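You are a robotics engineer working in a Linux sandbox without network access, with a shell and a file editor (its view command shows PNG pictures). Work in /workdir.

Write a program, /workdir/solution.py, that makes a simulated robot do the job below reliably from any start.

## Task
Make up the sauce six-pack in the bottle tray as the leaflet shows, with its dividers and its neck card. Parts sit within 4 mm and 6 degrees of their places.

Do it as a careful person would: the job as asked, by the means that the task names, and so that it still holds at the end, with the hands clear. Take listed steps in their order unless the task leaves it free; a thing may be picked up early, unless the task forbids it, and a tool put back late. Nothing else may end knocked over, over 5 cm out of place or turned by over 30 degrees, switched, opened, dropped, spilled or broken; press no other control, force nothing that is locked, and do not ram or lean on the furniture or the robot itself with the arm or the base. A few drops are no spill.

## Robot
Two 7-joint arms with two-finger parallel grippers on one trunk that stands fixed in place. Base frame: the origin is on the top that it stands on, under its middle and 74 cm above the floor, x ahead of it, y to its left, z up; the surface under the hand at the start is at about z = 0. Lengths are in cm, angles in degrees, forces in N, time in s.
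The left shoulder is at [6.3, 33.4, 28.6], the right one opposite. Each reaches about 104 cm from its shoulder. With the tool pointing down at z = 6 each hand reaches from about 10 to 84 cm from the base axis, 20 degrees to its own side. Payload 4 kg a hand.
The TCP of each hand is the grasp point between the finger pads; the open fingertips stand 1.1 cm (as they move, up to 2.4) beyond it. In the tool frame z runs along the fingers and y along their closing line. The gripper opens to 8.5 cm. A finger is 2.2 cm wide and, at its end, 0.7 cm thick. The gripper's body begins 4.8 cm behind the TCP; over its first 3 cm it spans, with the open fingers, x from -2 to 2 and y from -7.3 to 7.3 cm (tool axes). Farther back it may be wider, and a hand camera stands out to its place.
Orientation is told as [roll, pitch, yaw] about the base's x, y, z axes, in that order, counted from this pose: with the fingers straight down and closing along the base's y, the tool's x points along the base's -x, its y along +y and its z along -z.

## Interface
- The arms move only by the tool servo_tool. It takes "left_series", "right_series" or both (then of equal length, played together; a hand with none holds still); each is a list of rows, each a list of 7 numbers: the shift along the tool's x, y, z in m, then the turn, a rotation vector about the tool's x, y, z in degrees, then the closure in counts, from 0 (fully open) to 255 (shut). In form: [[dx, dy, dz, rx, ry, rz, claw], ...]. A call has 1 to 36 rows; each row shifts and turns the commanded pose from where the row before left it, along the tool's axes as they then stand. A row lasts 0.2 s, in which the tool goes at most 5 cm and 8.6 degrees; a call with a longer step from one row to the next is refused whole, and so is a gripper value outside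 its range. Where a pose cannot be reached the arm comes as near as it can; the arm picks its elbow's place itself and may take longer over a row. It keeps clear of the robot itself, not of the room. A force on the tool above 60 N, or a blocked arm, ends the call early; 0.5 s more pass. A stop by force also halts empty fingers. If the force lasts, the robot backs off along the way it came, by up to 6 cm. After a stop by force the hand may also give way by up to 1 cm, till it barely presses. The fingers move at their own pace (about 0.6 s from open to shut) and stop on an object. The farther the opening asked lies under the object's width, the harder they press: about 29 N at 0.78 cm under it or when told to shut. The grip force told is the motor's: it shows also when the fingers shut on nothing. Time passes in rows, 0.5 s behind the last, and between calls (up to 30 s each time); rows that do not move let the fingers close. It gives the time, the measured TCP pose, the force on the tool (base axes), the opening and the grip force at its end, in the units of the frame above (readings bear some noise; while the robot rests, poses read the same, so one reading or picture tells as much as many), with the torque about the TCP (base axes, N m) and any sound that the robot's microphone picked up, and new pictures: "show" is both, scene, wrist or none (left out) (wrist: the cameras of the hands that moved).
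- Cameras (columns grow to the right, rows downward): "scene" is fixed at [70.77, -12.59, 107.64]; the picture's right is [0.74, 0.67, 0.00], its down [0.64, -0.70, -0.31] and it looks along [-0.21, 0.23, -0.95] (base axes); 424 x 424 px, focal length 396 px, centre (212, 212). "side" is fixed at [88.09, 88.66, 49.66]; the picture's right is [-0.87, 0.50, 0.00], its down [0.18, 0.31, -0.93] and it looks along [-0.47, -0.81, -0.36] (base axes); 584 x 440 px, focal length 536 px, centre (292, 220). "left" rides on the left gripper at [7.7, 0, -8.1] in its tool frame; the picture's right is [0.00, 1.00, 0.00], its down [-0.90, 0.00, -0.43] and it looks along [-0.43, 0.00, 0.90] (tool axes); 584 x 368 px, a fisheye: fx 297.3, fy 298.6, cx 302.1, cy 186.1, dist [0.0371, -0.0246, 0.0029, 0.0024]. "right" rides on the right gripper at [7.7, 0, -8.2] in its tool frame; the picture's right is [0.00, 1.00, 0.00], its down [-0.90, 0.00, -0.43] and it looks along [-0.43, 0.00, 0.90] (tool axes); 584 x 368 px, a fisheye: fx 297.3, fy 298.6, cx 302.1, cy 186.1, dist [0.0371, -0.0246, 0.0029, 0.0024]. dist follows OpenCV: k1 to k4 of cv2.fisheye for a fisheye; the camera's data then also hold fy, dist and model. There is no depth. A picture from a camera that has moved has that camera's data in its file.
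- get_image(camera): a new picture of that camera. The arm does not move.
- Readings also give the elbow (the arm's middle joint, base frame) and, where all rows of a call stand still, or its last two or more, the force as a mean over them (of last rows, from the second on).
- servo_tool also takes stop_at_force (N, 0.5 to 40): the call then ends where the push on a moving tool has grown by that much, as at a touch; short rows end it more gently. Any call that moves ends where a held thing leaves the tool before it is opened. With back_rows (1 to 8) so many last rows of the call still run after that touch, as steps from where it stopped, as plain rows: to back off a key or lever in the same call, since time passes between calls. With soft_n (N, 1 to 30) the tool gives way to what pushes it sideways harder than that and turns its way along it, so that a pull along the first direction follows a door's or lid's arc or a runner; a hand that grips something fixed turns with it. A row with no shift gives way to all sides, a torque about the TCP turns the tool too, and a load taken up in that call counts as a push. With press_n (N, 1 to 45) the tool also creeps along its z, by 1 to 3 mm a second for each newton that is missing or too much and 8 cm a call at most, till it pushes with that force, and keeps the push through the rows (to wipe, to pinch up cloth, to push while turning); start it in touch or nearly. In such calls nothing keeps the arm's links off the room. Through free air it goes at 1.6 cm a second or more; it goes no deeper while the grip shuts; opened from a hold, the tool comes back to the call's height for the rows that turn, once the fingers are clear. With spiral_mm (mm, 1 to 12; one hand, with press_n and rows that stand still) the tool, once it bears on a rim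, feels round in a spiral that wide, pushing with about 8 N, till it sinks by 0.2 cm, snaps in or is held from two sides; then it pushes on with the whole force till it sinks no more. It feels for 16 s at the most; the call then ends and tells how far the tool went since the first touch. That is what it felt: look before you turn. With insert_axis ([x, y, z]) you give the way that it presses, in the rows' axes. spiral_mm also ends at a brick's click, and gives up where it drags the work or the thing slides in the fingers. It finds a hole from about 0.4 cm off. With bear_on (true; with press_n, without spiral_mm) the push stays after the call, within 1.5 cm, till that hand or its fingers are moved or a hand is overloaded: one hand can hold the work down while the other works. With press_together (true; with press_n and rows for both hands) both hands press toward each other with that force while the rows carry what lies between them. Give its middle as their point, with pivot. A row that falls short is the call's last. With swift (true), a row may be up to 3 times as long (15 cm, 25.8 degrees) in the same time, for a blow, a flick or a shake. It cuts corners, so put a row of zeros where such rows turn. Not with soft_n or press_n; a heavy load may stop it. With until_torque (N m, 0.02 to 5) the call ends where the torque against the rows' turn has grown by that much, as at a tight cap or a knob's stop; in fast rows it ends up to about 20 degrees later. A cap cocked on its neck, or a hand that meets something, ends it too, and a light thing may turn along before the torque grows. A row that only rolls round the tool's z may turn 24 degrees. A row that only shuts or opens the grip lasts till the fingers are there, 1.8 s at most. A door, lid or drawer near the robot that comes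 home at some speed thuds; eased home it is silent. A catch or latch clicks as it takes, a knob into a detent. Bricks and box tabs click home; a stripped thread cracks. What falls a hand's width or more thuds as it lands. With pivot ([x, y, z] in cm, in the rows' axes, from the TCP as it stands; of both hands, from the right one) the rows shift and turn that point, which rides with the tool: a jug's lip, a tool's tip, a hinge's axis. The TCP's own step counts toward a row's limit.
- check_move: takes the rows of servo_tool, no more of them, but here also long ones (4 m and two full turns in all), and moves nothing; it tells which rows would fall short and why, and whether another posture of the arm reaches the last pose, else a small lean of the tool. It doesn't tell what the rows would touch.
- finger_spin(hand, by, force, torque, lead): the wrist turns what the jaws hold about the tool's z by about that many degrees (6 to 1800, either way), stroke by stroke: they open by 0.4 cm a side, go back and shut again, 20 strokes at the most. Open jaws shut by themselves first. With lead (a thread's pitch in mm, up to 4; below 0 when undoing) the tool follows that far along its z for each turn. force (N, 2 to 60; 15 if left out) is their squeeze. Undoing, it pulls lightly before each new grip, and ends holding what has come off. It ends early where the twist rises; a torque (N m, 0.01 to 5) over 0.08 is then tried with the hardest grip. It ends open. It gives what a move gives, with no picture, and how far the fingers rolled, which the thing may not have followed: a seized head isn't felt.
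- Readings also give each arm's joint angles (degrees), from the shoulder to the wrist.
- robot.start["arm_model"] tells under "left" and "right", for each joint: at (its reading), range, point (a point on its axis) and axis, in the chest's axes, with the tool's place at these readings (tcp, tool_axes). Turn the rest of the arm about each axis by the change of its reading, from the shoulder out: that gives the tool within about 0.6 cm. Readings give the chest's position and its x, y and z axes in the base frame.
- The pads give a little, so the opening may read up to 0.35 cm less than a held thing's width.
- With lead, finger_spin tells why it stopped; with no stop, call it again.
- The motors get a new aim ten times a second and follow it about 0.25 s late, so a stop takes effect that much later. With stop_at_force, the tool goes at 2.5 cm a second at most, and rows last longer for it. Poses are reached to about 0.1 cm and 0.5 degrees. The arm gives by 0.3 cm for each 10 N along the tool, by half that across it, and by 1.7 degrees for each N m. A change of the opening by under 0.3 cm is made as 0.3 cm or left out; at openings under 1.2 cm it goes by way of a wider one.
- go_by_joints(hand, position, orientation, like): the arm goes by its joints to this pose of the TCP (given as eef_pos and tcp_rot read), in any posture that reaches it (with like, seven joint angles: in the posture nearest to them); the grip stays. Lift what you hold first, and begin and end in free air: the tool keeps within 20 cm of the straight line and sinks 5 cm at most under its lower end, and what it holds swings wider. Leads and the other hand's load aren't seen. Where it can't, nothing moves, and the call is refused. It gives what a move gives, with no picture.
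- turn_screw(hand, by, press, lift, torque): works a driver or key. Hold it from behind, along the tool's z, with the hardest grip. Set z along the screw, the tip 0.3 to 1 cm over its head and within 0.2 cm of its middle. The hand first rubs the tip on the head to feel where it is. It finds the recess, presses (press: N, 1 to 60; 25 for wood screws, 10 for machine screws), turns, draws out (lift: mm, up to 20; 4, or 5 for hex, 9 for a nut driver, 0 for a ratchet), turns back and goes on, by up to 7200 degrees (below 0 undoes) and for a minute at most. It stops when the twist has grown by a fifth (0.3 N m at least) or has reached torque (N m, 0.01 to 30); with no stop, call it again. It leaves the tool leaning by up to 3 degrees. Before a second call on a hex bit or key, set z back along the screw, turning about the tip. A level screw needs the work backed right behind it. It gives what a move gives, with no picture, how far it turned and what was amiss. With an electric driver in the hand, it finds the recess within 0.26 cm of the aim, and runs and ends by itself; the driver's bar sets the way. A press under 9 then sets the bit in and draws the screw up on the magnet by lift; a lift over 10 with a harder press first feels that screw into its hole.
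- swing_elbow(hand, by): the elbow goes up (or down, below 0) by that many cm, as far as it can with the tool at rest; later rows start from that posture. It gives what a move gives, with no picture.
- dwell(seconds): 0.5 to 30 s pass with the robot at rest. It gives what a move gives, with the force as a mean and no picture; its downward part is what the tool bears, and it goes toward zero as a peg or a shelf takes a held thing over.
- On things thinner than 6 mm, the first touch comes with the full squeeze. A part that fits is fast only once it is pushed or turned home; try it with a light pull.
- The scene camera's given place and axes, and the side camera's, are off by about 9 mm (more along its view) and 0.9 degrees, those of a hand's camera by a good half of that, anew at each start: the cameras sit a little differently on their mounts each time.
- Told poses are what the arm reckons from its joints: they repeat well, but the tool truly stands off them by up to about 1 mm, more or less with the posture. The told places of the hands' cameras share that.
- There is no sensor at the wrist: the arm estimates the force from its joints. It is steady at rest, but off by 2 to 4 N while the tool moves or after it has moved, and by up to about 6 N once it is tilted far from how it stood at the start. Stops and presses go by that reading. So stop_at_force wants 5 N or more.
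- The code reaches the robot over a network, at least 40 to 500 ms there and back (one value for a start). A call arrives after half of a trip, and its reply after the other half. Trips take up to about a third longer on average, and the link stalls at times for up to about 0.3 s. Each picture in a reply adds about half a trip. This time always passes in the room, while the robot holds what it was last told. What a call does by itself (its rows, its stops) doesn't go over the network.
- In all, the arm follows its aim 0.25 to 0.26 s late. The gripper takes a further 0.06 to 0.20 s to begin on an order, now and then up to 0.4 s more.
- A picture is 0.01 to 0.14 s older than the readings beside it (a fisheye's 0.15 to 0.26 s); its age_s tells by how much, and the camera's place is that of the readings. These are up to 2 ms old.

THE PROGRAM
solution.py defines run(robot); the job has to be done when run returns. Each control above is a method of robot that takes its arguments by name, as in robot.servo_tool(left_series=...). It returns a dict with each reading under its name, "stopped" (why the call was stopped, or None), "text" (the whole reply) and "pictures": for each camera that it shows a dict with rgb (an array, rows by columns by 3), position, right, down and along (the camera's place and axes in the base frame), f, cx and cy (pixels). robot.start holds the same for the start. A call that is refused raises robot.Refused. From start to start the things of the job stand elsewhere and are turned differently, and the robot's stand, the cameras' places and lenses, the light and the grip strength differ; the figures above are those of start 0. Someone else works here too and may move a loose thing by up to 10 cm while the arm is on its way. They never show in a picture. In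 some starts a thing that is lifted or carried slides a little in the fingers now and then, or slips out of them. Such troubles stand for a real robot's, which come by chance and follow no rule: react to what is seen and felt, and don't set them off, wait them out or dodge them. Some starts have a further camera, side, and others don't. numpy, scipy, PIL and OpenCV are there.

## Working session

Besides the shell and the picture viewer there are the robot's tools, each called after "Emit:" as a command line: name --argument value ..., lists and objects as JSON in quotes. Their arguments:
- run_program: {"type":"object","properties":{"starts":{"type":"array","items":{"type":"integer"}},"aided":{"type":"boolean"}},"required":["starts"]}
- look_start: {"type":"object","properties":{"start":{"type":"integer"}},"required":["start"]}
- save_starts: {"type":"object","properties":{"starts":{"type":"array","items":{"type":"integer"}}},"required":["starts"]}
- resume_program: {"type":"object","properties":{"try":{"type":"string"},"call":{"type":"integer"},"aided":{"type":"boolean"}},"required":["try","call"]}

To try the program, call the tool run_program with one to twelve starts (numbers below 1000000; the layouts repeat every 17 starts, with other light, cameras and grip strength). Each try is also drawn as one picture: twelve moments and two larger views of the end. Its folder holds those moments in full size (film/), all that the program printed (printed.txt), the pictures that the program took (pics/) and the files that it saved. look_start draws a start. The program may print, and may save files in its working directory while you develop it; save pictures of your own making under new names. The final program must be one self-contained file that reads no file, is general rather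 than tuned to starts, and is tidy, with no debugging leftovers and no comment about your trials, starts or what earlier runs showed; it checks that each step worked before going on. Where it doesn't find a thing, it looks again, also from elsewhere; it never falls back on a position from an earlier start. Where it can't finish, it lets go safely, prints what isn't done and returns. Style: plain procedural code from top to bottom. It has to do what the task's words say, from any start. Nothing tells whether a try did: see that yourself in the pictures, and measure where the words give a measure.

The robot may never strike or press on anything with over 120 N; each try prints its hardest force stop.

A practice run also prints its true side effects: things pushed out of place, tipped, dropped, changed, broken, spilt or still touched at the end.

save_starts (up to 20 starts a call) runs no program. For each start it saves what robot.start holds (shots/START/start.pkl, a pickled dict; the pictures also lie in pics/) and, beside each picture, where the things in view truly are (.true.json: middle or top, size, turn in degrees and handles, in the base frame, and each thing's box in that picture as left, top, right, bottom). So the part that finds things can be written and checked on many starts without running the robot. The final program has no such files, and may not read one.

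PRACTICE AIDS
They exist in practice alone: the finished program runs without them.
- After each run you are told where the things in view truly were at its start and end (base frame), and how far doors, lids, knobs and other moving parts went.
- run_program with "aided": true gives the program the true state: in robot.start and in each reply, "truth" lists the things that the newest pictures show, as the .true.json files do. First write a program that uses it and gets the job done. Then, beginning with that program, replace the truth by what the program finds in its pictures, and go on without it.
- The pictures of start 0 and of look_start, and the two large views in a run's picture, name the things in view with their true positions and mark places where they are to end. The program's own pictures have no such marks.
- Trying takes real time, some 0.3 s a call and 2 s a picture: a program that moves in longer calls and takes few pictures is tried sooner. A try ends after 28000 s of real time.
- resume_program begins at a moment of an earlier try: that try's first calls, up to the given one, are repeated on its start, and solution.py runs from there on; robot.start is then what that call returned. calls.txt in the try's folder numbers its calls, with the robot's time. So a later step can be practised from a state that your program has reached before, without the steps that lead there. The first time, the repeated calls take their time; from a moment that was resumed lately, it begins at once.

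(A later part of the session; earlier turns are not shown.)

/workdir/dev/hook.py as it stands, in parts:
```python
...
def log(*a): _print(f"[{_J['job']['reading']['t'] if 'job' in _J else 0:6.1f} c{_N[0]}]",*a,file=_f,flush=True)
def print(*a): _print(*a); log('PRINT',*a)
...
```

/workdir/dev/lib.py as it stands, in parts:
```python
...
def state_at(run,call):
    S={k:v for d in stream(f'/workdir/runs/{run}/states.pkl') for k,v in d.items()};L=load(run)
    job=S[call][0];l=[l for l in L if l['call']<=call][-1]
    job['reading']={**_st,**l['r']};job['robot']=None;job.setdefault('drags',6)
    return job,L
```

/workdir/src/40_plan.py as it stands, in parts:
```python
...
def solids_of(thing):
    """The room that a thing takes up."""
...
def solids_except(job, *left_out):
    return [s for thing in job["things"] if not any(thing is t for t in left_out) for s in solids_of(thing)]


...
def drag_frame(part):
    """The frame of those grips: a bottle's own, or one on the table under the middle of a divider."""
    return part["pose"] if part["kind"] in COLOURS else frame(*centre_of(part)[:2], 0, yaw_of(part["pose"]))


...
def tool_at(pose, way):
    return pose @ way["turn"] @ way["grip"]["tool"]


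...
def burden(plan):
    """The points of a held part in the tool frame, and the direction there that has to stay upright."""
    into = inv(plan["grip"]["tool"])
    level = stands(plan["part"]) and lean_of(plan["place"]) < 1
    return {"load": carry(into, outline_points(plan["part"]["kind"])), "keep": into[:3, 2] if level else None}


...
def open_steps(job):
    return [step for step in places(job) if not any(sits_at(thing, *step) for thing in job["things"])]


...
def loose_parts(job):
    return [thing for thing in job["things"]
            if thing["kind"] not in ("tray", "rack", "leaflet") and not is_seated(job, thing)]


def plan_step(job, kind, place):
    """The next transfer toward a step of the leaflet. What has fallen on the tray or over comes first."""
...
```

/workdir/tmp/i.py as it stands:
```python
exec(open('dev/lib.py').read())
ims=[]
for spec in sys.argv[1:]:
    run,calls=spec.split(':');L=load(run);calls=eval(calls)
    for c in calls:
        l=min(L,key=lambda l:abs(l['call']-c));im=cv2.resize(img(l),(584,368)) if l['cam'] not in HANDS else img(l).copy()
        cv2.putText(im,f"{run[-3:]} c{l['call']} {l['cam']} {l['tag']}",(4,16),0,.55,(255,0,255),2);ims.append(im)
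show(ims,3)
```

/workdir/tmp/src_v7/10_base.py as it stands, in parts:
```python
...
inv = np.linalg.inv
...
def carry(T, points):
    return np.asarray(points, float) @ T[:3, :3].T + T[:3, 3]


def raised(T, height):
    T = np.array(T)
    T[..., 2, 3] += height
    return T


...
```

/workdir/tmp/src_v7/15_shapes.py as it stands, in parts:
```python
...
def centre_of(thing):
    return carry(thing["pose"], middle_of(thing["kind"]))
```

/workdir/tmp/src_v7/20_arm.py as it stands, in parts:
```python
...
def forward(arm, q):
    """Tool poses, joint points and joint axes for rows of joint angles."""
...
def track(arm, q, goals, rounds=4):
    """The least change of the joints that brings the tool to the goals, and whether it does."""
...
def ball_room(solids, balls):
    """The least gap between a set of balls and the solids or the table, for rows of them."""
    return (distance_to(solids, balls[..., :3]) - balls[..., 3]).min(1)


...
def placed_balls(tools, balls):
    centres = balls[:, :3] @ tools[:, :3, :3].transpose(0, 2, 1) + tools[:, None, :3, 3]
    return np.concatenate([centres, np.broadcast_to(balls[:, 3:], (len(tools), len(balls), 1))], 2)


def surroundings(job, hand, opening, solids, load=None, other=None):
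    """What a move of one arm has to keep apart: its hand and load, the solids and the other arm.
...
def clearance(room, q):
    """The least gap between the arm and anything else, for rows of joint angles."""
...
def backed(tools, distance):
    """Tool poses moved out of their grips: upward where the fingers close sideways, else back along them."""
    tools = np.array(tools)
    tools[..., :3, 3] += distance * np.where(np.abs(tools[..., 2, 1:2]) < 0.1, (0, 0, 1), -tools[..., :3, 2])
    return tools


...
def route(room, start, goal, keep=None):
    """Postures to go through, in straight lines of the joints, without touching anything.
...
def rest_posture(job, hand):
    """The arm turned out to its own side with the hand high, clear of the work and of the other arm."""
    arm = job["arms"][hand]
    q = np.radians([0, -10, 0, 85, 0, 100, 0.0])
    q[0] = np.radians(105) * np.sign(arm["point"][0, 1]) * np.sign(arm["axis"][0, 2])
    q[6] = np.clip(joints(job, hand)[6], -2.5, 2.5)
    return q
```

```bash
cd /workdir && cat > dev/s.sh <<'EOF'
#!/bin/bash
# dev/s.sh RUN_startS [width]: condensed log
grep -v '    fitted' /workdir/runs/$1/log.txt | tail -n +16 | grep -v 'set_grip\|========\|evidence\|locate ->\|free_hands\|aim_at_tray\|find_again [a-z]* LOST\|PRINT Trouble: INJ\|sits_right -> (True\|approach -> (True\| TROUBLE' | sed -e 's/; the commanded.*//' -e 's/ dyaw [-0-9.]*//g' -e 's/  */ /g' -e 's/ yaw [-0-9.]*//g' -e 's/ | .* ONWARD.*/ HANDOVER/' -e 's/ | .*//' -e 's/^\[ *[0-9.]* /[/' | cut -c1-${2:-130}
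EOF
chmod +x dev/s.sh; for s in 609 611; do echo "### $s"; dev/s.sh 027_start$s; done
```

```text
### 609
[c40] plan_step -> left cost 5.2 grip 0.3,2.6 lean 20 to [19.95 25.08 0.3 ] lean 0
[c52] take -> 0.28 (0.0s)
[c53] INJECT lean long -0.43
[c72] find_again -> long at [11.82 -0.17 2.23] lean 89 err [-0.18 0.13 0.03] tilt 90 (5.4s)
[c72] plan_step -> DRAG right [-1.03 -2.82 0. ] long at [11.82 -0.17 2.23] lean 89 err [-0.18 0.13 0.03] tilt 90 (6.0s)
[c86] stopped servo_tool stopped in row 9 (right hand): the force on the tool changed by as much as was asked
[c88] drag -> long LOST at [10.87 -3.01 2.21] lean 89 err [-0.83 -0.21 0.01] tilt 90 (0.0s)
[c102] find_again -> long at [11.62 -2.73 2.25] lean 90 err [-0.08 0.07 0.05] tilt 90 (5.7s)
[c102] plan_step -> left cost 10.9 grip 5.8,7.4 lean 90 to [50. 0. 13.] lean 45 HANDOVER
[c118] take -> 5.75 (0.0s)
[c132] take -> 0.28 (0.0s)
[c137] lower -> (True, array([-0.02, 0.05, -0.01, 0.1 , 0.1 , 0.15]), [4.7, 1.5, 0.3]) (0.0s)
[c141] plan_step -> right cost 3.3 grip 0.3,2.6 lean 0 to [19.95 22.43 0.3 ] lean 0
[c153] take -> 0.28 (0.0s)
[c154] INJECT lean short -0.33
[c172] find_again -> short at [16.9 0.4 3.8] lean 49 err [-0. 0.1 -0. ] tilt 49 (4.8s)
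[c172] plan_step -> DRAG left [-0.01 3.5 0. ] short at [16.9 0.4 3.8] lean 49 err [-0. 0.1 -0. ] tilt 49 (0.6s)
[c187] drag -> short LOST at [16.83 3.89 3.88] lean 49 err [2.13 3.89 0.38] tilt 7 (0.0s)
[c199] find_again -> short at [21.29 3.84 0.15] lean 90 err [-0.11 -0.06 -1.75] tilt 74 (4.4s)
[c199] plan_step -> DRAG right [ 4.59 -15.33 0. ] short at [21.29 3.84 0.15] lean 90 err [-0.11 -0.06 -1.75] tilt 74 (9.8s)
[c212] stopped servo_tool stopped in row 8 (right hand): the force on the tool changed by as much as was asked
[c213] drag -> short LOST at [21.29 3.84 0.15] lean 90 err [-0.11 -0.16 -1.75] tilt 74 (0.0s)
[c225] find_again -> short at [20.89 5.14 4.75] lean 141 err [-0.51 1.14 2.85] tilt 74 (4.8s)
[c225] plan_step -> DRAG left [1.84 2.98 0. ] short at [20.89 5.14 4.75] lean 141 err [-0.51 1.14 2.85] tilt 74 (1.2s)
[c238] stopped servo_tool stopped in row 8 (left hand): the force on the tool changed by as much as was asked
[c239] drag -> short LOST at [20.89 5.14 4.75] lean 141 err [-0.51 1.14 2.85] tilt 74 (0.0s)
[c251] find_again -> short at [21.22 3.92 0.15] lean 90 err [-0.18 -0.08 -1.75] tilt 74 (4.5s)
[c251] plan_step -> DRAG right [ 2.12 -15.86 0. ] short at [21.22 3.92 0.15] lean 90 err [-0.18 -0.08 -1.75] tilt 74 (9.6s)
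[c264] stopped servo_tool stopped in row 8 (right hand): the force on the tool changed by as much as was asked
[c265] drag -> short LOST at [21.22 3.92 0.15] lean 90 err [-0.18 -0.08 -1.75] tilt 74 (0.0s)
[c277] find_again -> short at [20.88 5.16 4.71] lean 141 err [-0.52 1.16 2.81] tilt 74 (4.6s)
[c277] plan_step -> DRAG left [1.83 2.98 0. ] short at [20.88 5.16 4.71] lean 141 err [-0.52 1.16 2.81] tilt 74 (1.2s)
[c290] stopped servo_tool stopped in row 8 (left hand): the force on the tool changed by as much as was asked
[c292] drag -> short LOST at [22.71 8.15 4.71] lean 141 err [1.01 4.15 2.91] tilt 75 (0.0s)
[c304] find_again -> short at [21.43 4.11 0.15] lean 90 err [-0.27 0.11 -1.65] tilt 75 (4.4s)
[c304] plan_step -> DRAG right [ 3.98 -15.5 0. ] short at [21.43 4.11 0.15] lean 90 err [-0.27 0.11 -1.65] tilt 75 (9.1s)
[c317] stopped servo_tool stopped in row 8 (right hand): the force on the tool changed by as much as was asked
[c318] drag -> short LOST at [21.43 4.11 0.15] lean 90 err [-0.27 0.11 -1.65] tilt 75 (0.0s)
[c330] find_again -> short at [21.12 5.19 4.5 ] lean 140 err [-0.58 1.19 2.7 ] tilt 75 (4.4s)
[c330] plan_step -> DRAG left [1.91 2.93 0. ] short at [21.12 5.19 4.5 ] lean 140 err [-0.58 1.19 2.7 ] tilt 75 (1.1s)
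[c345] drag -> short LOST at [23.02 8.13 4.5 ] lean 140 err [-0.28 2.43 3. ] tilt 80 (0.0s)
[c357] find_again -> short at [23.32 5.85 0.15] lean 90 err [ 0.02 0.15 -1.35] tilt 80 (4.4s)
[c357] plan_step -> DRAG right [ -0.03 -16. -0. ] short at [23.32 5.85 0.15] lean 90 err [ 0.02 0.15 -1.35] tilt 80 (8.7s)
[c370] stopped servo_tool stopped in row 8 (right hand): the force on the tool changed by as much as was asked
[c371] drag -> short LOST at [23.32 5.85 0.15] lean 90 err [ 0.02 0.15 -1.25] tilt 80 (0.0s)
[c383] find_again -> short at [23.45 5.7 0.15] lean 90 err [ 0.15 -0. -1.25] tilt 80 (4.4s)
[c383] plan_step -> DRAG right [ 0.17 -16. -0. ] short at [23.45 5.7 0.15] lean 90 err [ 0.15 -0. -1.25] tilt 80 (9.1s)
[c393] stopped servo_tool stopped in row 7 (right hand): the force on the tool changed by as much as was asked
[c394] drag -> short LOST at [23.45 5.7 0.15] lean 90 err [ 0.15 -0. -1.25] tilt 80 (0.0s)
[c406] find_again -> short at [23.45 5.66 0.15] lean 90 err [ 0.15 -0.04 -1.25] tilt 80 (4.7s)
[c406] plan_step -> right cost 4.0 grip 0.3,2.6 lean 10 to [19.95 22.43 0.3 ] lean 0
[c418] take -> 0.28 (0.0s)
[c419] INJECT drop short -0.25
[c438] find_again -> short at [15.46 2.28 3.5 ] lean 0 err [ 0.16 -0.02 0. ] tilt 7 (4.4s)
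[c438] plan_step -> right cost 2.6 grip 0.3,2.6 lean 0 to [19.95 22.43 0.3 ] lean 0
[c450] take -> 0.28 (0.0s)
[c451] INJECT drop short 0.07
[c471] find_again -> short at [12.34 5.71 1.86] lean 96 err [-0.06 0.11 0.06] tilt 95 (4.6s)
[c471] plan_step -> right cost 11.7 grip 5.8,7.2 lean 90 to [50. 0. 13.] lean 45 HANDOVER
[c483] take -> 5.75 (0.0s)
[c495] take -> 0.28 (0.0s)
[c499] lower -> (True, array([ 0.01, -0.02, -0.03, -0.03, -0. , -0.08]), [-0.4, 1.4, 2.1]) (0.0s)
[c503] plan_step -> left cost 0.6 grip 0.3,3.0 lean 0 to [ 30. -15. 0.] lean 0
[c512] take -> 0.28 (0.0s)
[c515] lower -> (True, array([ 0.01, -0.03, -0.05, 0.1 , 0. , 0.02]), [1.0, -0.3, 4.2]) (0.0s)
[c517] plan_step -> left cost 11.2 grip 5.8,7.2 lean 90 to [40. 0. 13.] lean 45 HANDOVER
[c522] GONE [175, 176, 177] short at [23.35 5.82 0.15] lean 90 err [ 2.35 -1.58 -1.25] tilt 90 (31.769142150878906, 43.19944000244
[c522] approach -> (False, 'short LOST at [23.35 5.82 0.15] lean 90 err [ 2.35 -1.58 -1.25] tilt 90') (0.4s)
[c534] find_again -> short at [21.01 7.51 1.5 ] lean 89 err [0.01 0.11 0.1 ] tilt 90 (4.2s)
[c534] plan_step -> left cost 11.3 grip 5.8,7.4 lean 90 to [40. 0. 13.] lean 45 HANDOVER
[c546] take -> 5.75 (0.0s)
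[c558] take -> 0.28 (0.0s)
[c562] lower -> (True, array([ 0.11, -0.05, -0.36, 0. , -0.5 , 0.05]), [4.4, 2.6, 6.3]) (0.0s)
[c571] PRINT Not in place: green bottle, green bottle, red bottle, red bottle, yellow bottle, yellow bottle, neck card.
### 611
[c40] plan_step -> left cost 6.0 grip 0.3,2.6 lean 30 to [19.93 25.09 0.3 ] lean 0
[c52] take -> 0.29 (0.0s)
[c53] INJECT drop long 0.21
[c71] find_again -> long at [32.29 50.25 1.54] lean 117 err [-0.01 0.05 0.14] tilt 116 (5.6s)
[c71] plan_step -> DRAG left [ 2.41 15.82 0. ] long at [32.29 50.25 1.54] lean 117 err [-0.01 0.05 0.14] tilt 116 (2.2s)
[c81] stopped servo_tool stopped in row 9 (left hand): the force on the tool changed by as much as was asked
[c84] drag -> long LOST at [34.71 66.05 0.15] lean 90 err [ 1.71 1.15 -0.05] tilt 90 (0.0s)
[c96] find_again -> long at [33. 65.07 0.15] lean 90 err [-0. 0.17 -0.05] tilt 90 (5.2s)
[c96] plan_step -> left cost 11.2 grip 5.8,7.2 lean 90 to [ 40. -15. 13.] lean 45 HANDOVER
[c108] take -> 5.76 (0.0s)
[c123] take -> 0.29 (0.8s)
[c128] lower -> (True, array([ 0.02, 0.01, -0.04, 0. , -0.1 , 0.08]), [-1.1, 0.9, 1.0]) (0.0s)
[c132] plan_step -> left cost 6.6 grip 0.3,2.6 lean 10 to [19.93 22.44 0.3 ] lean 0
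[c148] take -> 0.29 (0.0s)
[c149] INJECT lean short -0.39
[c167] find_again -> short at [23.02 49.99 3.78] lean 48 err [ 0.02 0.19 -0.02] tilt 49 (4.9s)
[c167] plan_step -> DRAG left [0. 3.5 0. ] short at [23.02 49.99 3.78] lean 48 err [ 0.02 0.19 -0.02] tilt 49 (0.5s)
[c179] drag -> short LOST at [23.09 53.39 4. ] lean 49 err [0.09 0.79 0.2 ] tilt 49 (0.0s)
[c191] find_again -> short at [22.78 52.88 3.59] lean 56 err [-0.22 0.28 -0.21] tilt 49 (4.6s)
[c191] plan_step -> left cost 21.2 grip 0.3,2.0 lean 35 to [40. 15. 20.] lean 45 HANDOVER
[c196] GONE [66, 67, 68] short at [20.49 51.14 3.5 ] lean 0 err [-0.31 -1.46 0. ] tilt 7 (0.0, 5.023848533630371)
[c196] approach -> (False, 'short at [22.78 52.88 3.59] lean 56 err [-0.22 0.28 -0.21] tilt 49') (0.5s)
[c208] find_again -> short at [20.67 52.77 2.85] lean 11 err [-0.13 0.17 -0.65] tilt 7 (4.2s)
[c208] plan_step -> left cost 13.8 grip 5.8,7.4 lean 90 to [ 40. -15. 13.] lean 45 HANDOVER
[c216] approach -> (False, 'short at [22.93 52.75 3.92] lean 52 err [-0.07 0.15 0.12] tilt 49') (0.6s)
[c216] plan_step -> left cost 15.7 grip 5.8,7.2 lean 90 to [ 40. -15. 13.] lean 45 HANDOVER
[c228] take -> 5.6 (0.0s)
[c235] stopped servo_tool stopped in row 3 (right hand): the force on the tool changed by as much as was asked
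[c236] PRINT Trouble: the hand met something on its way to the short divider.
[c237] put_aside 
[c243] stopped servo_tool stopped in row 3 (left hand): the force on the tool changed by as much as was asked
[c243] lower -> (True, array([-0.03, 0.18, -1. , -0.15, 0.11, -0.03]), [-1.0, 2.2, 3.8]) (0.0s)
[c257] find_again -> short at [24.03 52.74 2.01] lean 93 err [-0.07 0.14 -0.19] tilt 90 (4.6s)
[c257] plan_step -> DRAG left [ 8.14 13.77 0. ] short at [24.03 52.74 2.01] lean 93 err [-0.07 0.14 -0.19] tilt 90 (5.5s)
[c267] stopped servo_tool stopped in row 9 (left hand): the force on the tool changed by as much as was asked
[c270] drag -> short LOST at [32.22 66.53 0.15] lean 90 err [ 7.72 12.63 -2.05] tilt 90 (0.0s)
[c282] find_again -> short at [24.49 54.16 2.15] lean 90 err [-0.01 0.26 -0.05] tilt 90 (4.7s)
[c282] plan_step -> DRAG left [3.6 9.33 0. ] short at [24.49 54.16 2.15] lean 90 err [-0.01 0.26 -0.05] tilt 90 (5.4s)
[c294] drag -> short LOST at [28.15 63.46 0.15] lean 90 err [ 3.65 9.36 -1.95] tilt 90 (0.0s)
[c306] find_again -> short at [24.53 54.33 2.16] lean 90 err [0.03 0.23 0.06] tilt 90 (4.2s)
[c306] plan_step -> DRAG left [4.05 9.14 0. ] short at [24.53 54.33 2.16] lean 90 err [0.03 0.23 0.06] tilt 90 (3.3s)
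[c318] drag -> short LOST at [28.63 63.48 0.15] lean 90 err [ 4.03 9.18 -1.95] tilt 92 (0.0s)
[c330] find_again -> short at [24.59 54.5 2.12] lean 92 err [-0.01 0.2 0.02] tilt 92 (4.4s)
[c330] plan_step -> DRAG left [4.56 8.9 0. ] short at [24.59 54.5 2.12] lean 92 err [-0.01 0.2 0.02] tilt 92 (3.5s)
[c342] drag -> short LOST at [29.2 63.42 0.15] lean 90 err [ 4.5 8.92 -1.85] tilt 92 (0.0s)
[c354] find_again -> short at [24.72 54.68 2.08] lean 92 err [0.02 0.18 0.08] tilt 92 (4.2s)
[c354] plan_step -> DRAG left [4.79 8.78 0. ] short at [24.72 54.68 2.08] lean 92 err [0.02 0.18 0.08] tilt 92 (3.7s)
[c366] drag -> short LOST at [29.54 63.47 0.15] lean 90 err [ 4.64 8.67 -1.75] tilt 93 (0.0s)
[c378] find_again -> short at [24.97 54.75 0.15] lean 90 err [ 0.07 -0.05 -1.75] tilt 93 (4.0s)
[c378] plan_step -> DRAG left [3.31 9.44 0. ] short at [24.97 54.75 0.15] lean 90 err [ 0.07 -0.05 -1.75] tilt 93 (4.8s)
[c388] stopped servo_tool stopped in row 8 (left hand): the force on the tool changed by as much as was asked
[c389] drag -> short LOST at [25.01 54.69 0.15] lean 90 err [ 0.11 -0.11 -1.75] tilt 93 (0.0s)
[c401] find_again -> short at [24.91 54.96 1.99] lean 93 err [0.01 0.16 0.09] tilt 93 (4.2s)
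[c401] plan_step -> left cost 15.3 grip 5.8,6.4 lean 90 to [ 40. -15. 13.] lean 45 HANDOVER
[c413] take -> 5.8 (0.0s)
[c415] REFUSED go_by_joints it found no way there; nothing moved
[c431] take -> 0.29 (0.2s)
[c436] lower -> (True, array([ 0.15, -0.02, -0.11, 0.1 , 0.5 , 0.18]), [1.2, -0.6, 2.1]) (0.0s)
[c440] plan_step -> left cost 5.2 grip 0.3,2.6 lean 20 to [19.93 27.74 0.3 ] lean 0
[c455] take -> 0.29 (0.0s)
[c456] INJECT drop short -0.59
[c474] find_again -> short at [-0.89 67.34 20.51] lean 23 err [-20.99 14.34 15.61] tilt 0 (3.9s)
[c474] plan_step -> left cost 5.2 grip 0.3,2.6 lean 20 to [19.93 27.74 0.3 ] lean 0
[c485] PRINT Trouble: the short divider is not in the hand.
[c500] find_again -> short at [19.97 53.14 4.68] lean 0 err [-0.13 0.14 -0.22] tilt 0 (3.6s)
[c500] plan_step -> left cost 4.4 grip 0.3,2.6 lean 20 to [19.93 27.74 0.3 ] lean 0
[c512] take -> 0.29 (0.0s)
[c516] lower -> (True, array([ 0.05, 0.02, 0.06, 0.17, -0. , -0.07]), [-1.5, 0.3, 0.0]) (0.0s)
[c524] PRINT Not in place: green bottle, green bottle, red bottle, red bottle, yellow bottle, yellow bottle, neck card.
```

```bash
cd /workdir && OMP_NUM_THREADS=1 python tmp/i.py '027_start600:[82,83]' '027_start606:[204,214,240]' '027_start603:[76]' && ls runs/027_start603/film | head -20; grep -n ' 9[0-9] \|^9[0-9]' runs/027_start603/calls.txt | cut -c1-220 | head -12
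```

```text
00_0s.png
01_35s.png
02_59s.png
03_93s.png
04_118s.png
05_155s.png
06_188s.png
07_237s.png
08_279s.png
09_357s.png
10_421s.png
11_495s.png
90:90 220.6 s go_by_joints
91:91 221.6 s servo_tool
92:92 225.3 s servo_tool
93:93 226.7 s servo_tool
94:94 227.8 s servo_tool
95:95 229.0 s servo_tool
96:96 231.3 s go_by_joints
97:97 232.7 s dwell
98:98 233.8 s servo_tool
99:99 235.4 s servo_tool
```

View /workdir/tmp/m.png

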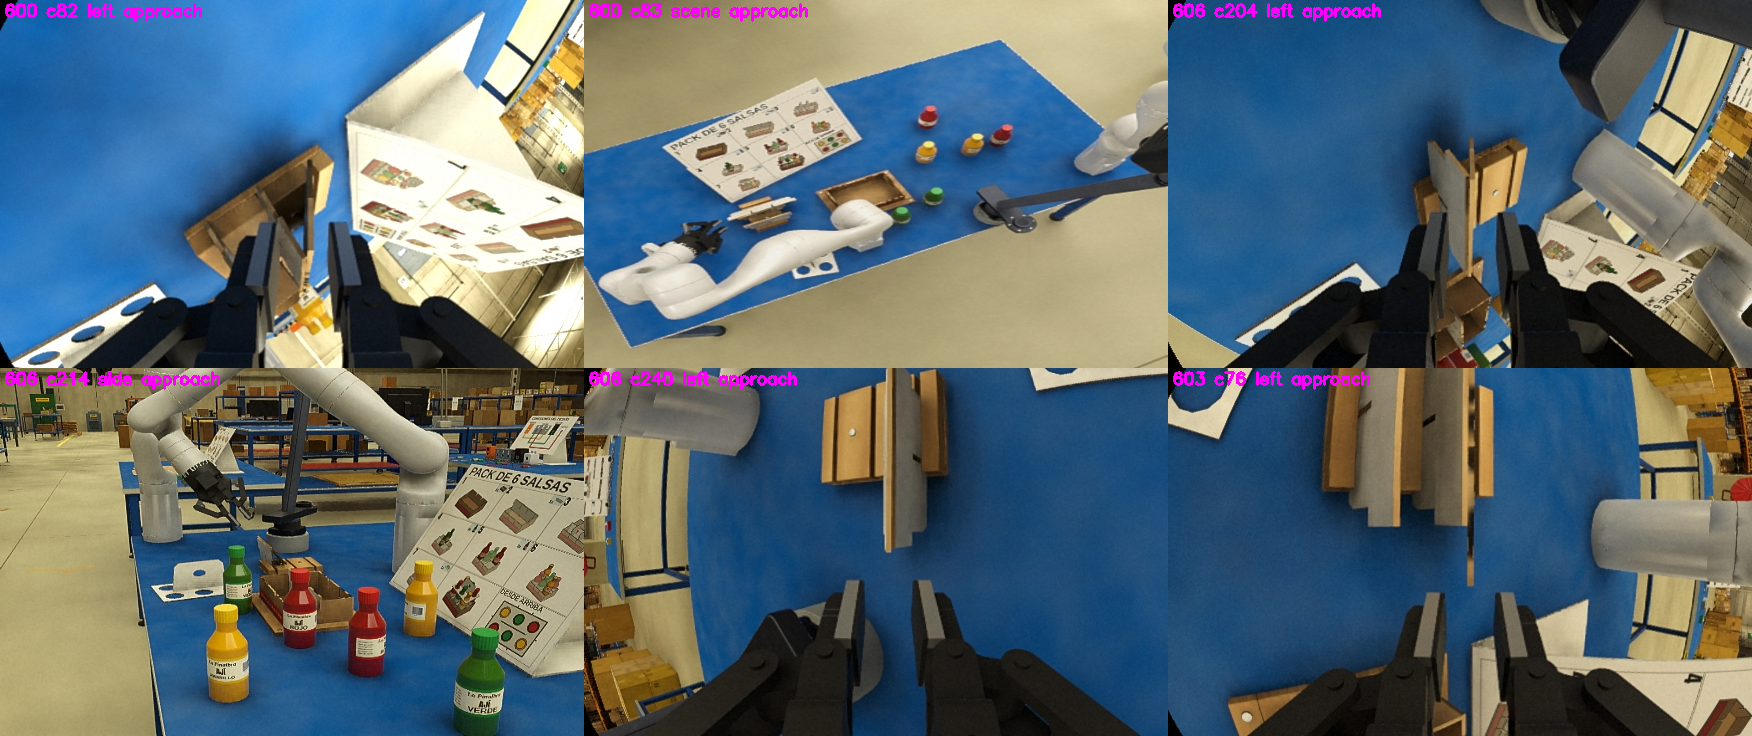

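```bash
cd /workdir
cat > tmp/q.py <<'EOF'
exec(open('dev/sim.py').read())
for run,c in (('027_start611',167),('027_start609',172),('027_start606',174)):
    job,L=state_at(run,c);p=plan_step(job,*open_steps(job)[0]);part=p['part']
    T=tool_at(drag_frame(part),p['take']);R=inv(job['rack']['pose'])
    B=[t for t in loose_parts(job) if t['kind']=='short' and t is not part][0]
    print(run,'tool in rack',(R@T)[:3,3],'z axis',(R@T)[:3,2],'y axis',(R@T)[:3,1],'A',carry(R,centre_of(part)),'B',carry(R,centre_of(B)),'shift',R[:3,:3]@p['shift'])
for run,c in (('027_start600',134),('027_start602',98)):
    job,L=state_at(run,c)
    l=[l for l in L if l['call']<=c][-1];plan=job['held']['left']
    arm=job['arms']['left'];q0=plan['take']['q'][None]
    goal=tool_at(plan['from'],plan['take'])
    q=q0
    for s in np.linspace(7.5,0,6): q,_=track(arm,q,backed(goal,s)[None])
    for s in np.linspace(0,7.5,6): q,ok=track(arm,q,raised(goal,s)[None])
    print(run,'aim',job['aim']['left'][:3,3],'goal',goal[:3,3],np.degrees(q0),np.degrees(q),ok,np.degrees(plan['put']['q']))
    held=burden(plan);job['reading']['right_joint angles']=np.degrees(rest_posture(job,'right'))
    room=surroundings(job,'left',.3,solids_except(job,plan['part']),held['load'])
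    print(clearance(room,np.r_[q0,q,plan['put']['q'][None]]),route(room,q[0],plan['put']['q']) is not None,route(room,q0[0],plan['put']['q']) is not None, route(room,q[0],q0[0]) is not None)
    for t in job['things']:
        if t is not plan['part']:
            g=ball_room(solids_of(t),placed_balls(forward(arm,q)[0],room['balls']))
            if g<3: print('  ',t['kind'],g)
EOF
OMP_NUM_THREADS=1 python tmp/q.py
```

```text
027_start611 tool in rack [-9.13  1.13  4.92] z axis [ 0.    0.26 -0.97] y axis [-1.  0.  0.] A [-0.27  1.81  3.78] B [-0.14  4.17  3.5 ] shift [ 3.5  -0.01  0.  ]
027_start609 tool in rack [-8.61 -2.    4.71] z axis [-0. -0. -1.] y axis [ 1. -0.  0.] A [ 0.24 -2.03  3.8 ] B [-0.13  0.29  3.5 ] shift [ 3.5  -0.01  0.  ]
027_start606 tool in rack [ 8.87 -2.53  4.92] z axis [-0.   -0.26 -0.97] y axis [ 1. -0.  0.] A [ 0.02 -3.23  4.55] B [ 0.07 -4.43  3.46] shift [-3.5  0.   0. ]
027_start600 aim [24.83 57.93 13.74] goal [24.83 57.93  6.24] [[-109.77   50.96  -29.04  100.38  -14.29   69.49   15.12]] [[-106.4    44.48  -31.85  108.85  -17.8    64.12   10.88]] [ True] [ 80.7   76.23  30.06  22.25  21.17 106.62 130.43]
[0.97 4.56 2.98] False True True
027_start602 aim [27.23 57.42 11.29] goal [27.23 57.42  3.79] [[-89.95  52.11   3.28 103.36 -38.15  75.41  46.1 ]] [[-86.21  45.64   0.45 112.18 -42.13  71.07  45.02]] [ True] [ 87.88  43.92   0.05 101.89  65.97  62.98  99.2 ]
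[-0.16  4.    4.98] False True True
```

```bash
cd /workdir && wc -l src/*.py && ls tmp | head -80
```

```text
  115 src/10_base.py
   54 src/15_shapes.py
  382 src/20_arm.py
  416 src/30_vision.py
  509 src/40_plan.py
  245 src/45_find.py
  308 src/50_job.py
 2029 total
D.pkl
L20.pkl
a.py
a.txt
a_new.txt
a_old.txt
approach_views.pkl
b.py
b.txt
c.py
c0.txt
c1.txt
col.py
col2.py
col3.py
d.py
e.py
e.txt
e0.txt
e1.txt
f.py
f0.txt
f1.txt
f2.py
f2.txt
feas.py
g.py
h.py
i.py
j.py
k.py
k2.py
k3.py
k4.py
l.py
leaf.py
leaf0.png
leaf1.png
m.png
m.py
m2.png
mem.py
mem2.py
n.py
n0.txt
n1.txt
o.py
o2.py
p.py
p1.py
q.py
r.py
r2.py
rows.pkl
scenes0.png
scenes1.png
src_v1
src_v2
src_v3
src_v4
src_v5
src_v6
src_v7
summ.py
t1.py
t2.py
t3.py
t4.py
t5.py
t6.py
t7.py
t8.py
t9.py
```

```bash
cd /workdir && cat src/10_base.py src/15_shapes.py
```

```text
"""Make up the sauce six-pack: dividers, bottles and neck card, in the leaflet's order.

Lengths are in cm. A pose is a 4 x 4 matrix in the base frame. The frame of a part has its
origin in the middle of its foot, x along its length and z up.
"""
import functools
import itertools
import time
import warnings

import cv2
import numpy as np
from numpy.lib.stride_tricks import sliding_window_view
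from scipy.ndimage import uniform_filter
from scipy.spatial import ConvexHull
from scipy.spatial.transform import Rotation

warnings.filterwarnings("ignore", "Gimbal lock")

# ---------------------------------------------------------------- the parts

PITCH = 5.3
PLY = 0.3
TRAY = (8.1, 5.45, 5.2)
TRAY_FRAME = (10.1, 7.45, 0.6)
TRAY_FLOOR = 0.3
RACK = (4.0, 5.6, 2.0)
RACK_GROOVES = (-4, 0, 4)
RACK_FLOOR = 0.6
DIVIDER_HEIGHT = 5.8
DIVIDER_HALF = {"long": 8.6, "short": 5.95}
BOTTLE_HEIGHT = 12.9
BOTTLE_RADIUS = 2.3
BOTTLE_SHOULDER = 7.4
CAP_RADIUS = 1.3
NECK_CARD = (7.8, 5.15, 6.4)
NECK_CARD_SEAT = 9.3
COLOURS = ("green", "red", "yellow")
NAMES = {"tray": "tray", "rack": "divider rack", "leaflet": "leaflet", "long": "long divider", "short": "short divider",
         "card": "neck card", **{colour: colour + " bottle" for colour in COLOURS}}

# The leaflet's steps: the part, and its place in the tray (x, y, z, yaw).
STEPS = [
    ("long", (0, 0, TRAY_FLOOR, 0)),
    ("short", (-PITCH / 2, 0, TRAY_FLOOR, 90)),
    ("short", (PITCH / 2, 0, TRAY_FLOOR, 90)),
    ("green", (0, PITCH / 2, TRAY_FLOOR, 0)),
    ("green", (0, -PITCH / 2, TRAY_FLOOR, 0)),
    ("red", (PITCH, PITCH / 2, TRAY_FLOOR, 0)),
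    ("red", (-PITCH, -PITCH / 2, TRAY_FLOOR, 0)),
    ("yellow", (-PITCH, PITCH / 2, TRAY_FLOOR, 0)),
    ("yellow", (PITCH, -PITCH / 2, TRAY_FLOOR, 0)),
    ("card", (0, 0, NECK_CARD_SEAT, 0)),
]

HANDS = ("left", "right")
OPEN = 8.5
PICTURE_AGE = 0.3


class Trouble(Exception):
    """A step that did not work."""


# ---------------------------------------------------------------- poses

def frame(x=0.0, y=0.0, z=0.0, yaw=0.0, pitch=0.0, roll=0.0):
    T = np.eye(4)
    T[:3, :3] = Rotation.from_euler("xyz", [roll, pitch, yaw], degrees=True).as_matrix()
    T[:3, 3] = x, y, z
    return T


DOWN = frame(pitch=180)
inv = np.linalg.inv


def nudge(v):
    """The pose of a shift v[:3] and a rotation vector v[3:] in degrees."""
    T = np.eye(4)
    T[:3, :3] = cv2.Rodrigues(np.radians(np.asarray(v[3:6], float)))[0]
    T[:3, 3] = v[:3]
    return T


def twist(T):
    """The inverse of nudge."""
    return np.r_[T[:3, 3], Rotation.from_matrix(T[:3, :3]).as_rotvec(degrees=True)]


def carry(T, points):
    return np.asarray(points, float) @ T[:3, :3].T + T[:3, 3]


def raised(T, height):
    T = np.array(T)
    T[..., 2, 3] += height
    return T


def yaw_of(T):
    return np.degrees(np.arctan2(T[1, 0], T[0, 0]))


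def lean_of(T):
    return np.degrees(np.arccos(np.clip(T[..., 2, 2], -1, 1)))


def norm(v):
    return np.sqrt(np.sum(np.square(v), axis=-1))


def upright(T, z):
    """The same pose, standing straight at a height."""
    return frame(T[0, 3], T[1, 3], z, yaw_of(T))


# ---------------------------------------------------------------- shapes

def slab(*sections):
    """The corners of a convex piece, from its level sections (half length, half width, height)."""
    return np.array([(a * x, b * y, z) for x, y, z in sections for a in (-1, 1) for b in (-1, 1)], float)


def lathe(*sections):
    """Points on a convex round piece, from its sections (radius, height)."""
    return np.array([(r * np.cos(a), r * np.sin(a), z) for r, z in sections for a in np.radians(range(0, 360, 15))])


def block(x, y, z):
    return slab((x, y, 0), (x, y, z))


def divider_shape(half):
    body = half - 0.9
    return [slab((body - 0.4, 0.15, 0), (body, 0.15, 0.8), (body, 0.15, 3.2)),
            slab((half, 0.15, 3.1), (half, 0.15, DIVIDER_HEIGHT))]


# Each kind of thing as a camera sees it: a union of convex pieces, less its holes.
BOTTLE = [lathe((2.15, 0), (2.23, 0.4), (2.23, 7.7), (1.85, 8.4), (1.06, 9.7)), lathe((1.06, 9), (1.06, 11.5)),
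          lathe((1.25, 11.25), (1.25, BOTTLE_HEIGHT))]
LEAFLET_BOARD = frame(0, -9.63, 0, roll=-29.7)
SHAPES = {"tray": [block(*TRAY_FRAME), block(*TRAY)],
          "rack": [block(*RACK)],
          "leaflet": [carry(LEAFLET_BOARD, block(21.2, 0.15, 30.6)), block(21.2, 9.63, 0.2)],
          "card": [block(*NECK_CARD[:2], 0.3), slab((5, 0.15, 0.3), (4.5, 0.15, 5.6), (3.7, 0.15, NECK_CARD[2]))],
          **{kind: divider_shape(half) for kind, half in DIVIDER_HALF.items()},
          **{colour: BOTTLE for colour in COLOURS}}
HOLES = {"card": [lathe((1.55, 0.15)) + (x, y, 0) for x in (-PITCH, 0, PITCH) for y in (-PITCH / 2, PITCH / 2)]}
HOLE_CENTRES = np.array([hole.mean(0) for hole in HOLES["card"]])
TRAY_WALLS = ([block(TRAY[0], 0.15, TRAY[2]) + (0, s * (TRAY[1] - 0.15), 0) for s in (-1, 1)]
              + [block(0.15, *TRAY[1:]) + (s * (TRAY[0] - 0.15), 0, 0) for s in (-1, 1)])


@functools.lru_cache(None)
def faces_of(kind):
    """The convex pieces of a thing, each with the planes of its faces."""
    pieces = [SHAPES[kind][0], *TRAY_WALLS] if kind == "tray" else SHAPES[kind]
    return [(piece, np.unique(ConvexHull(piece).equations.round(4), axis=0)) for piece in pieces]


def middle_of(kind):
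    corners = np.concatenate(SHAPES[kind])
    return (corners.min(0) + corners.max(0)) / 2


def centre_of(thing):
    return carry(thing["pose"], middle_of(thing["kind"]))
```

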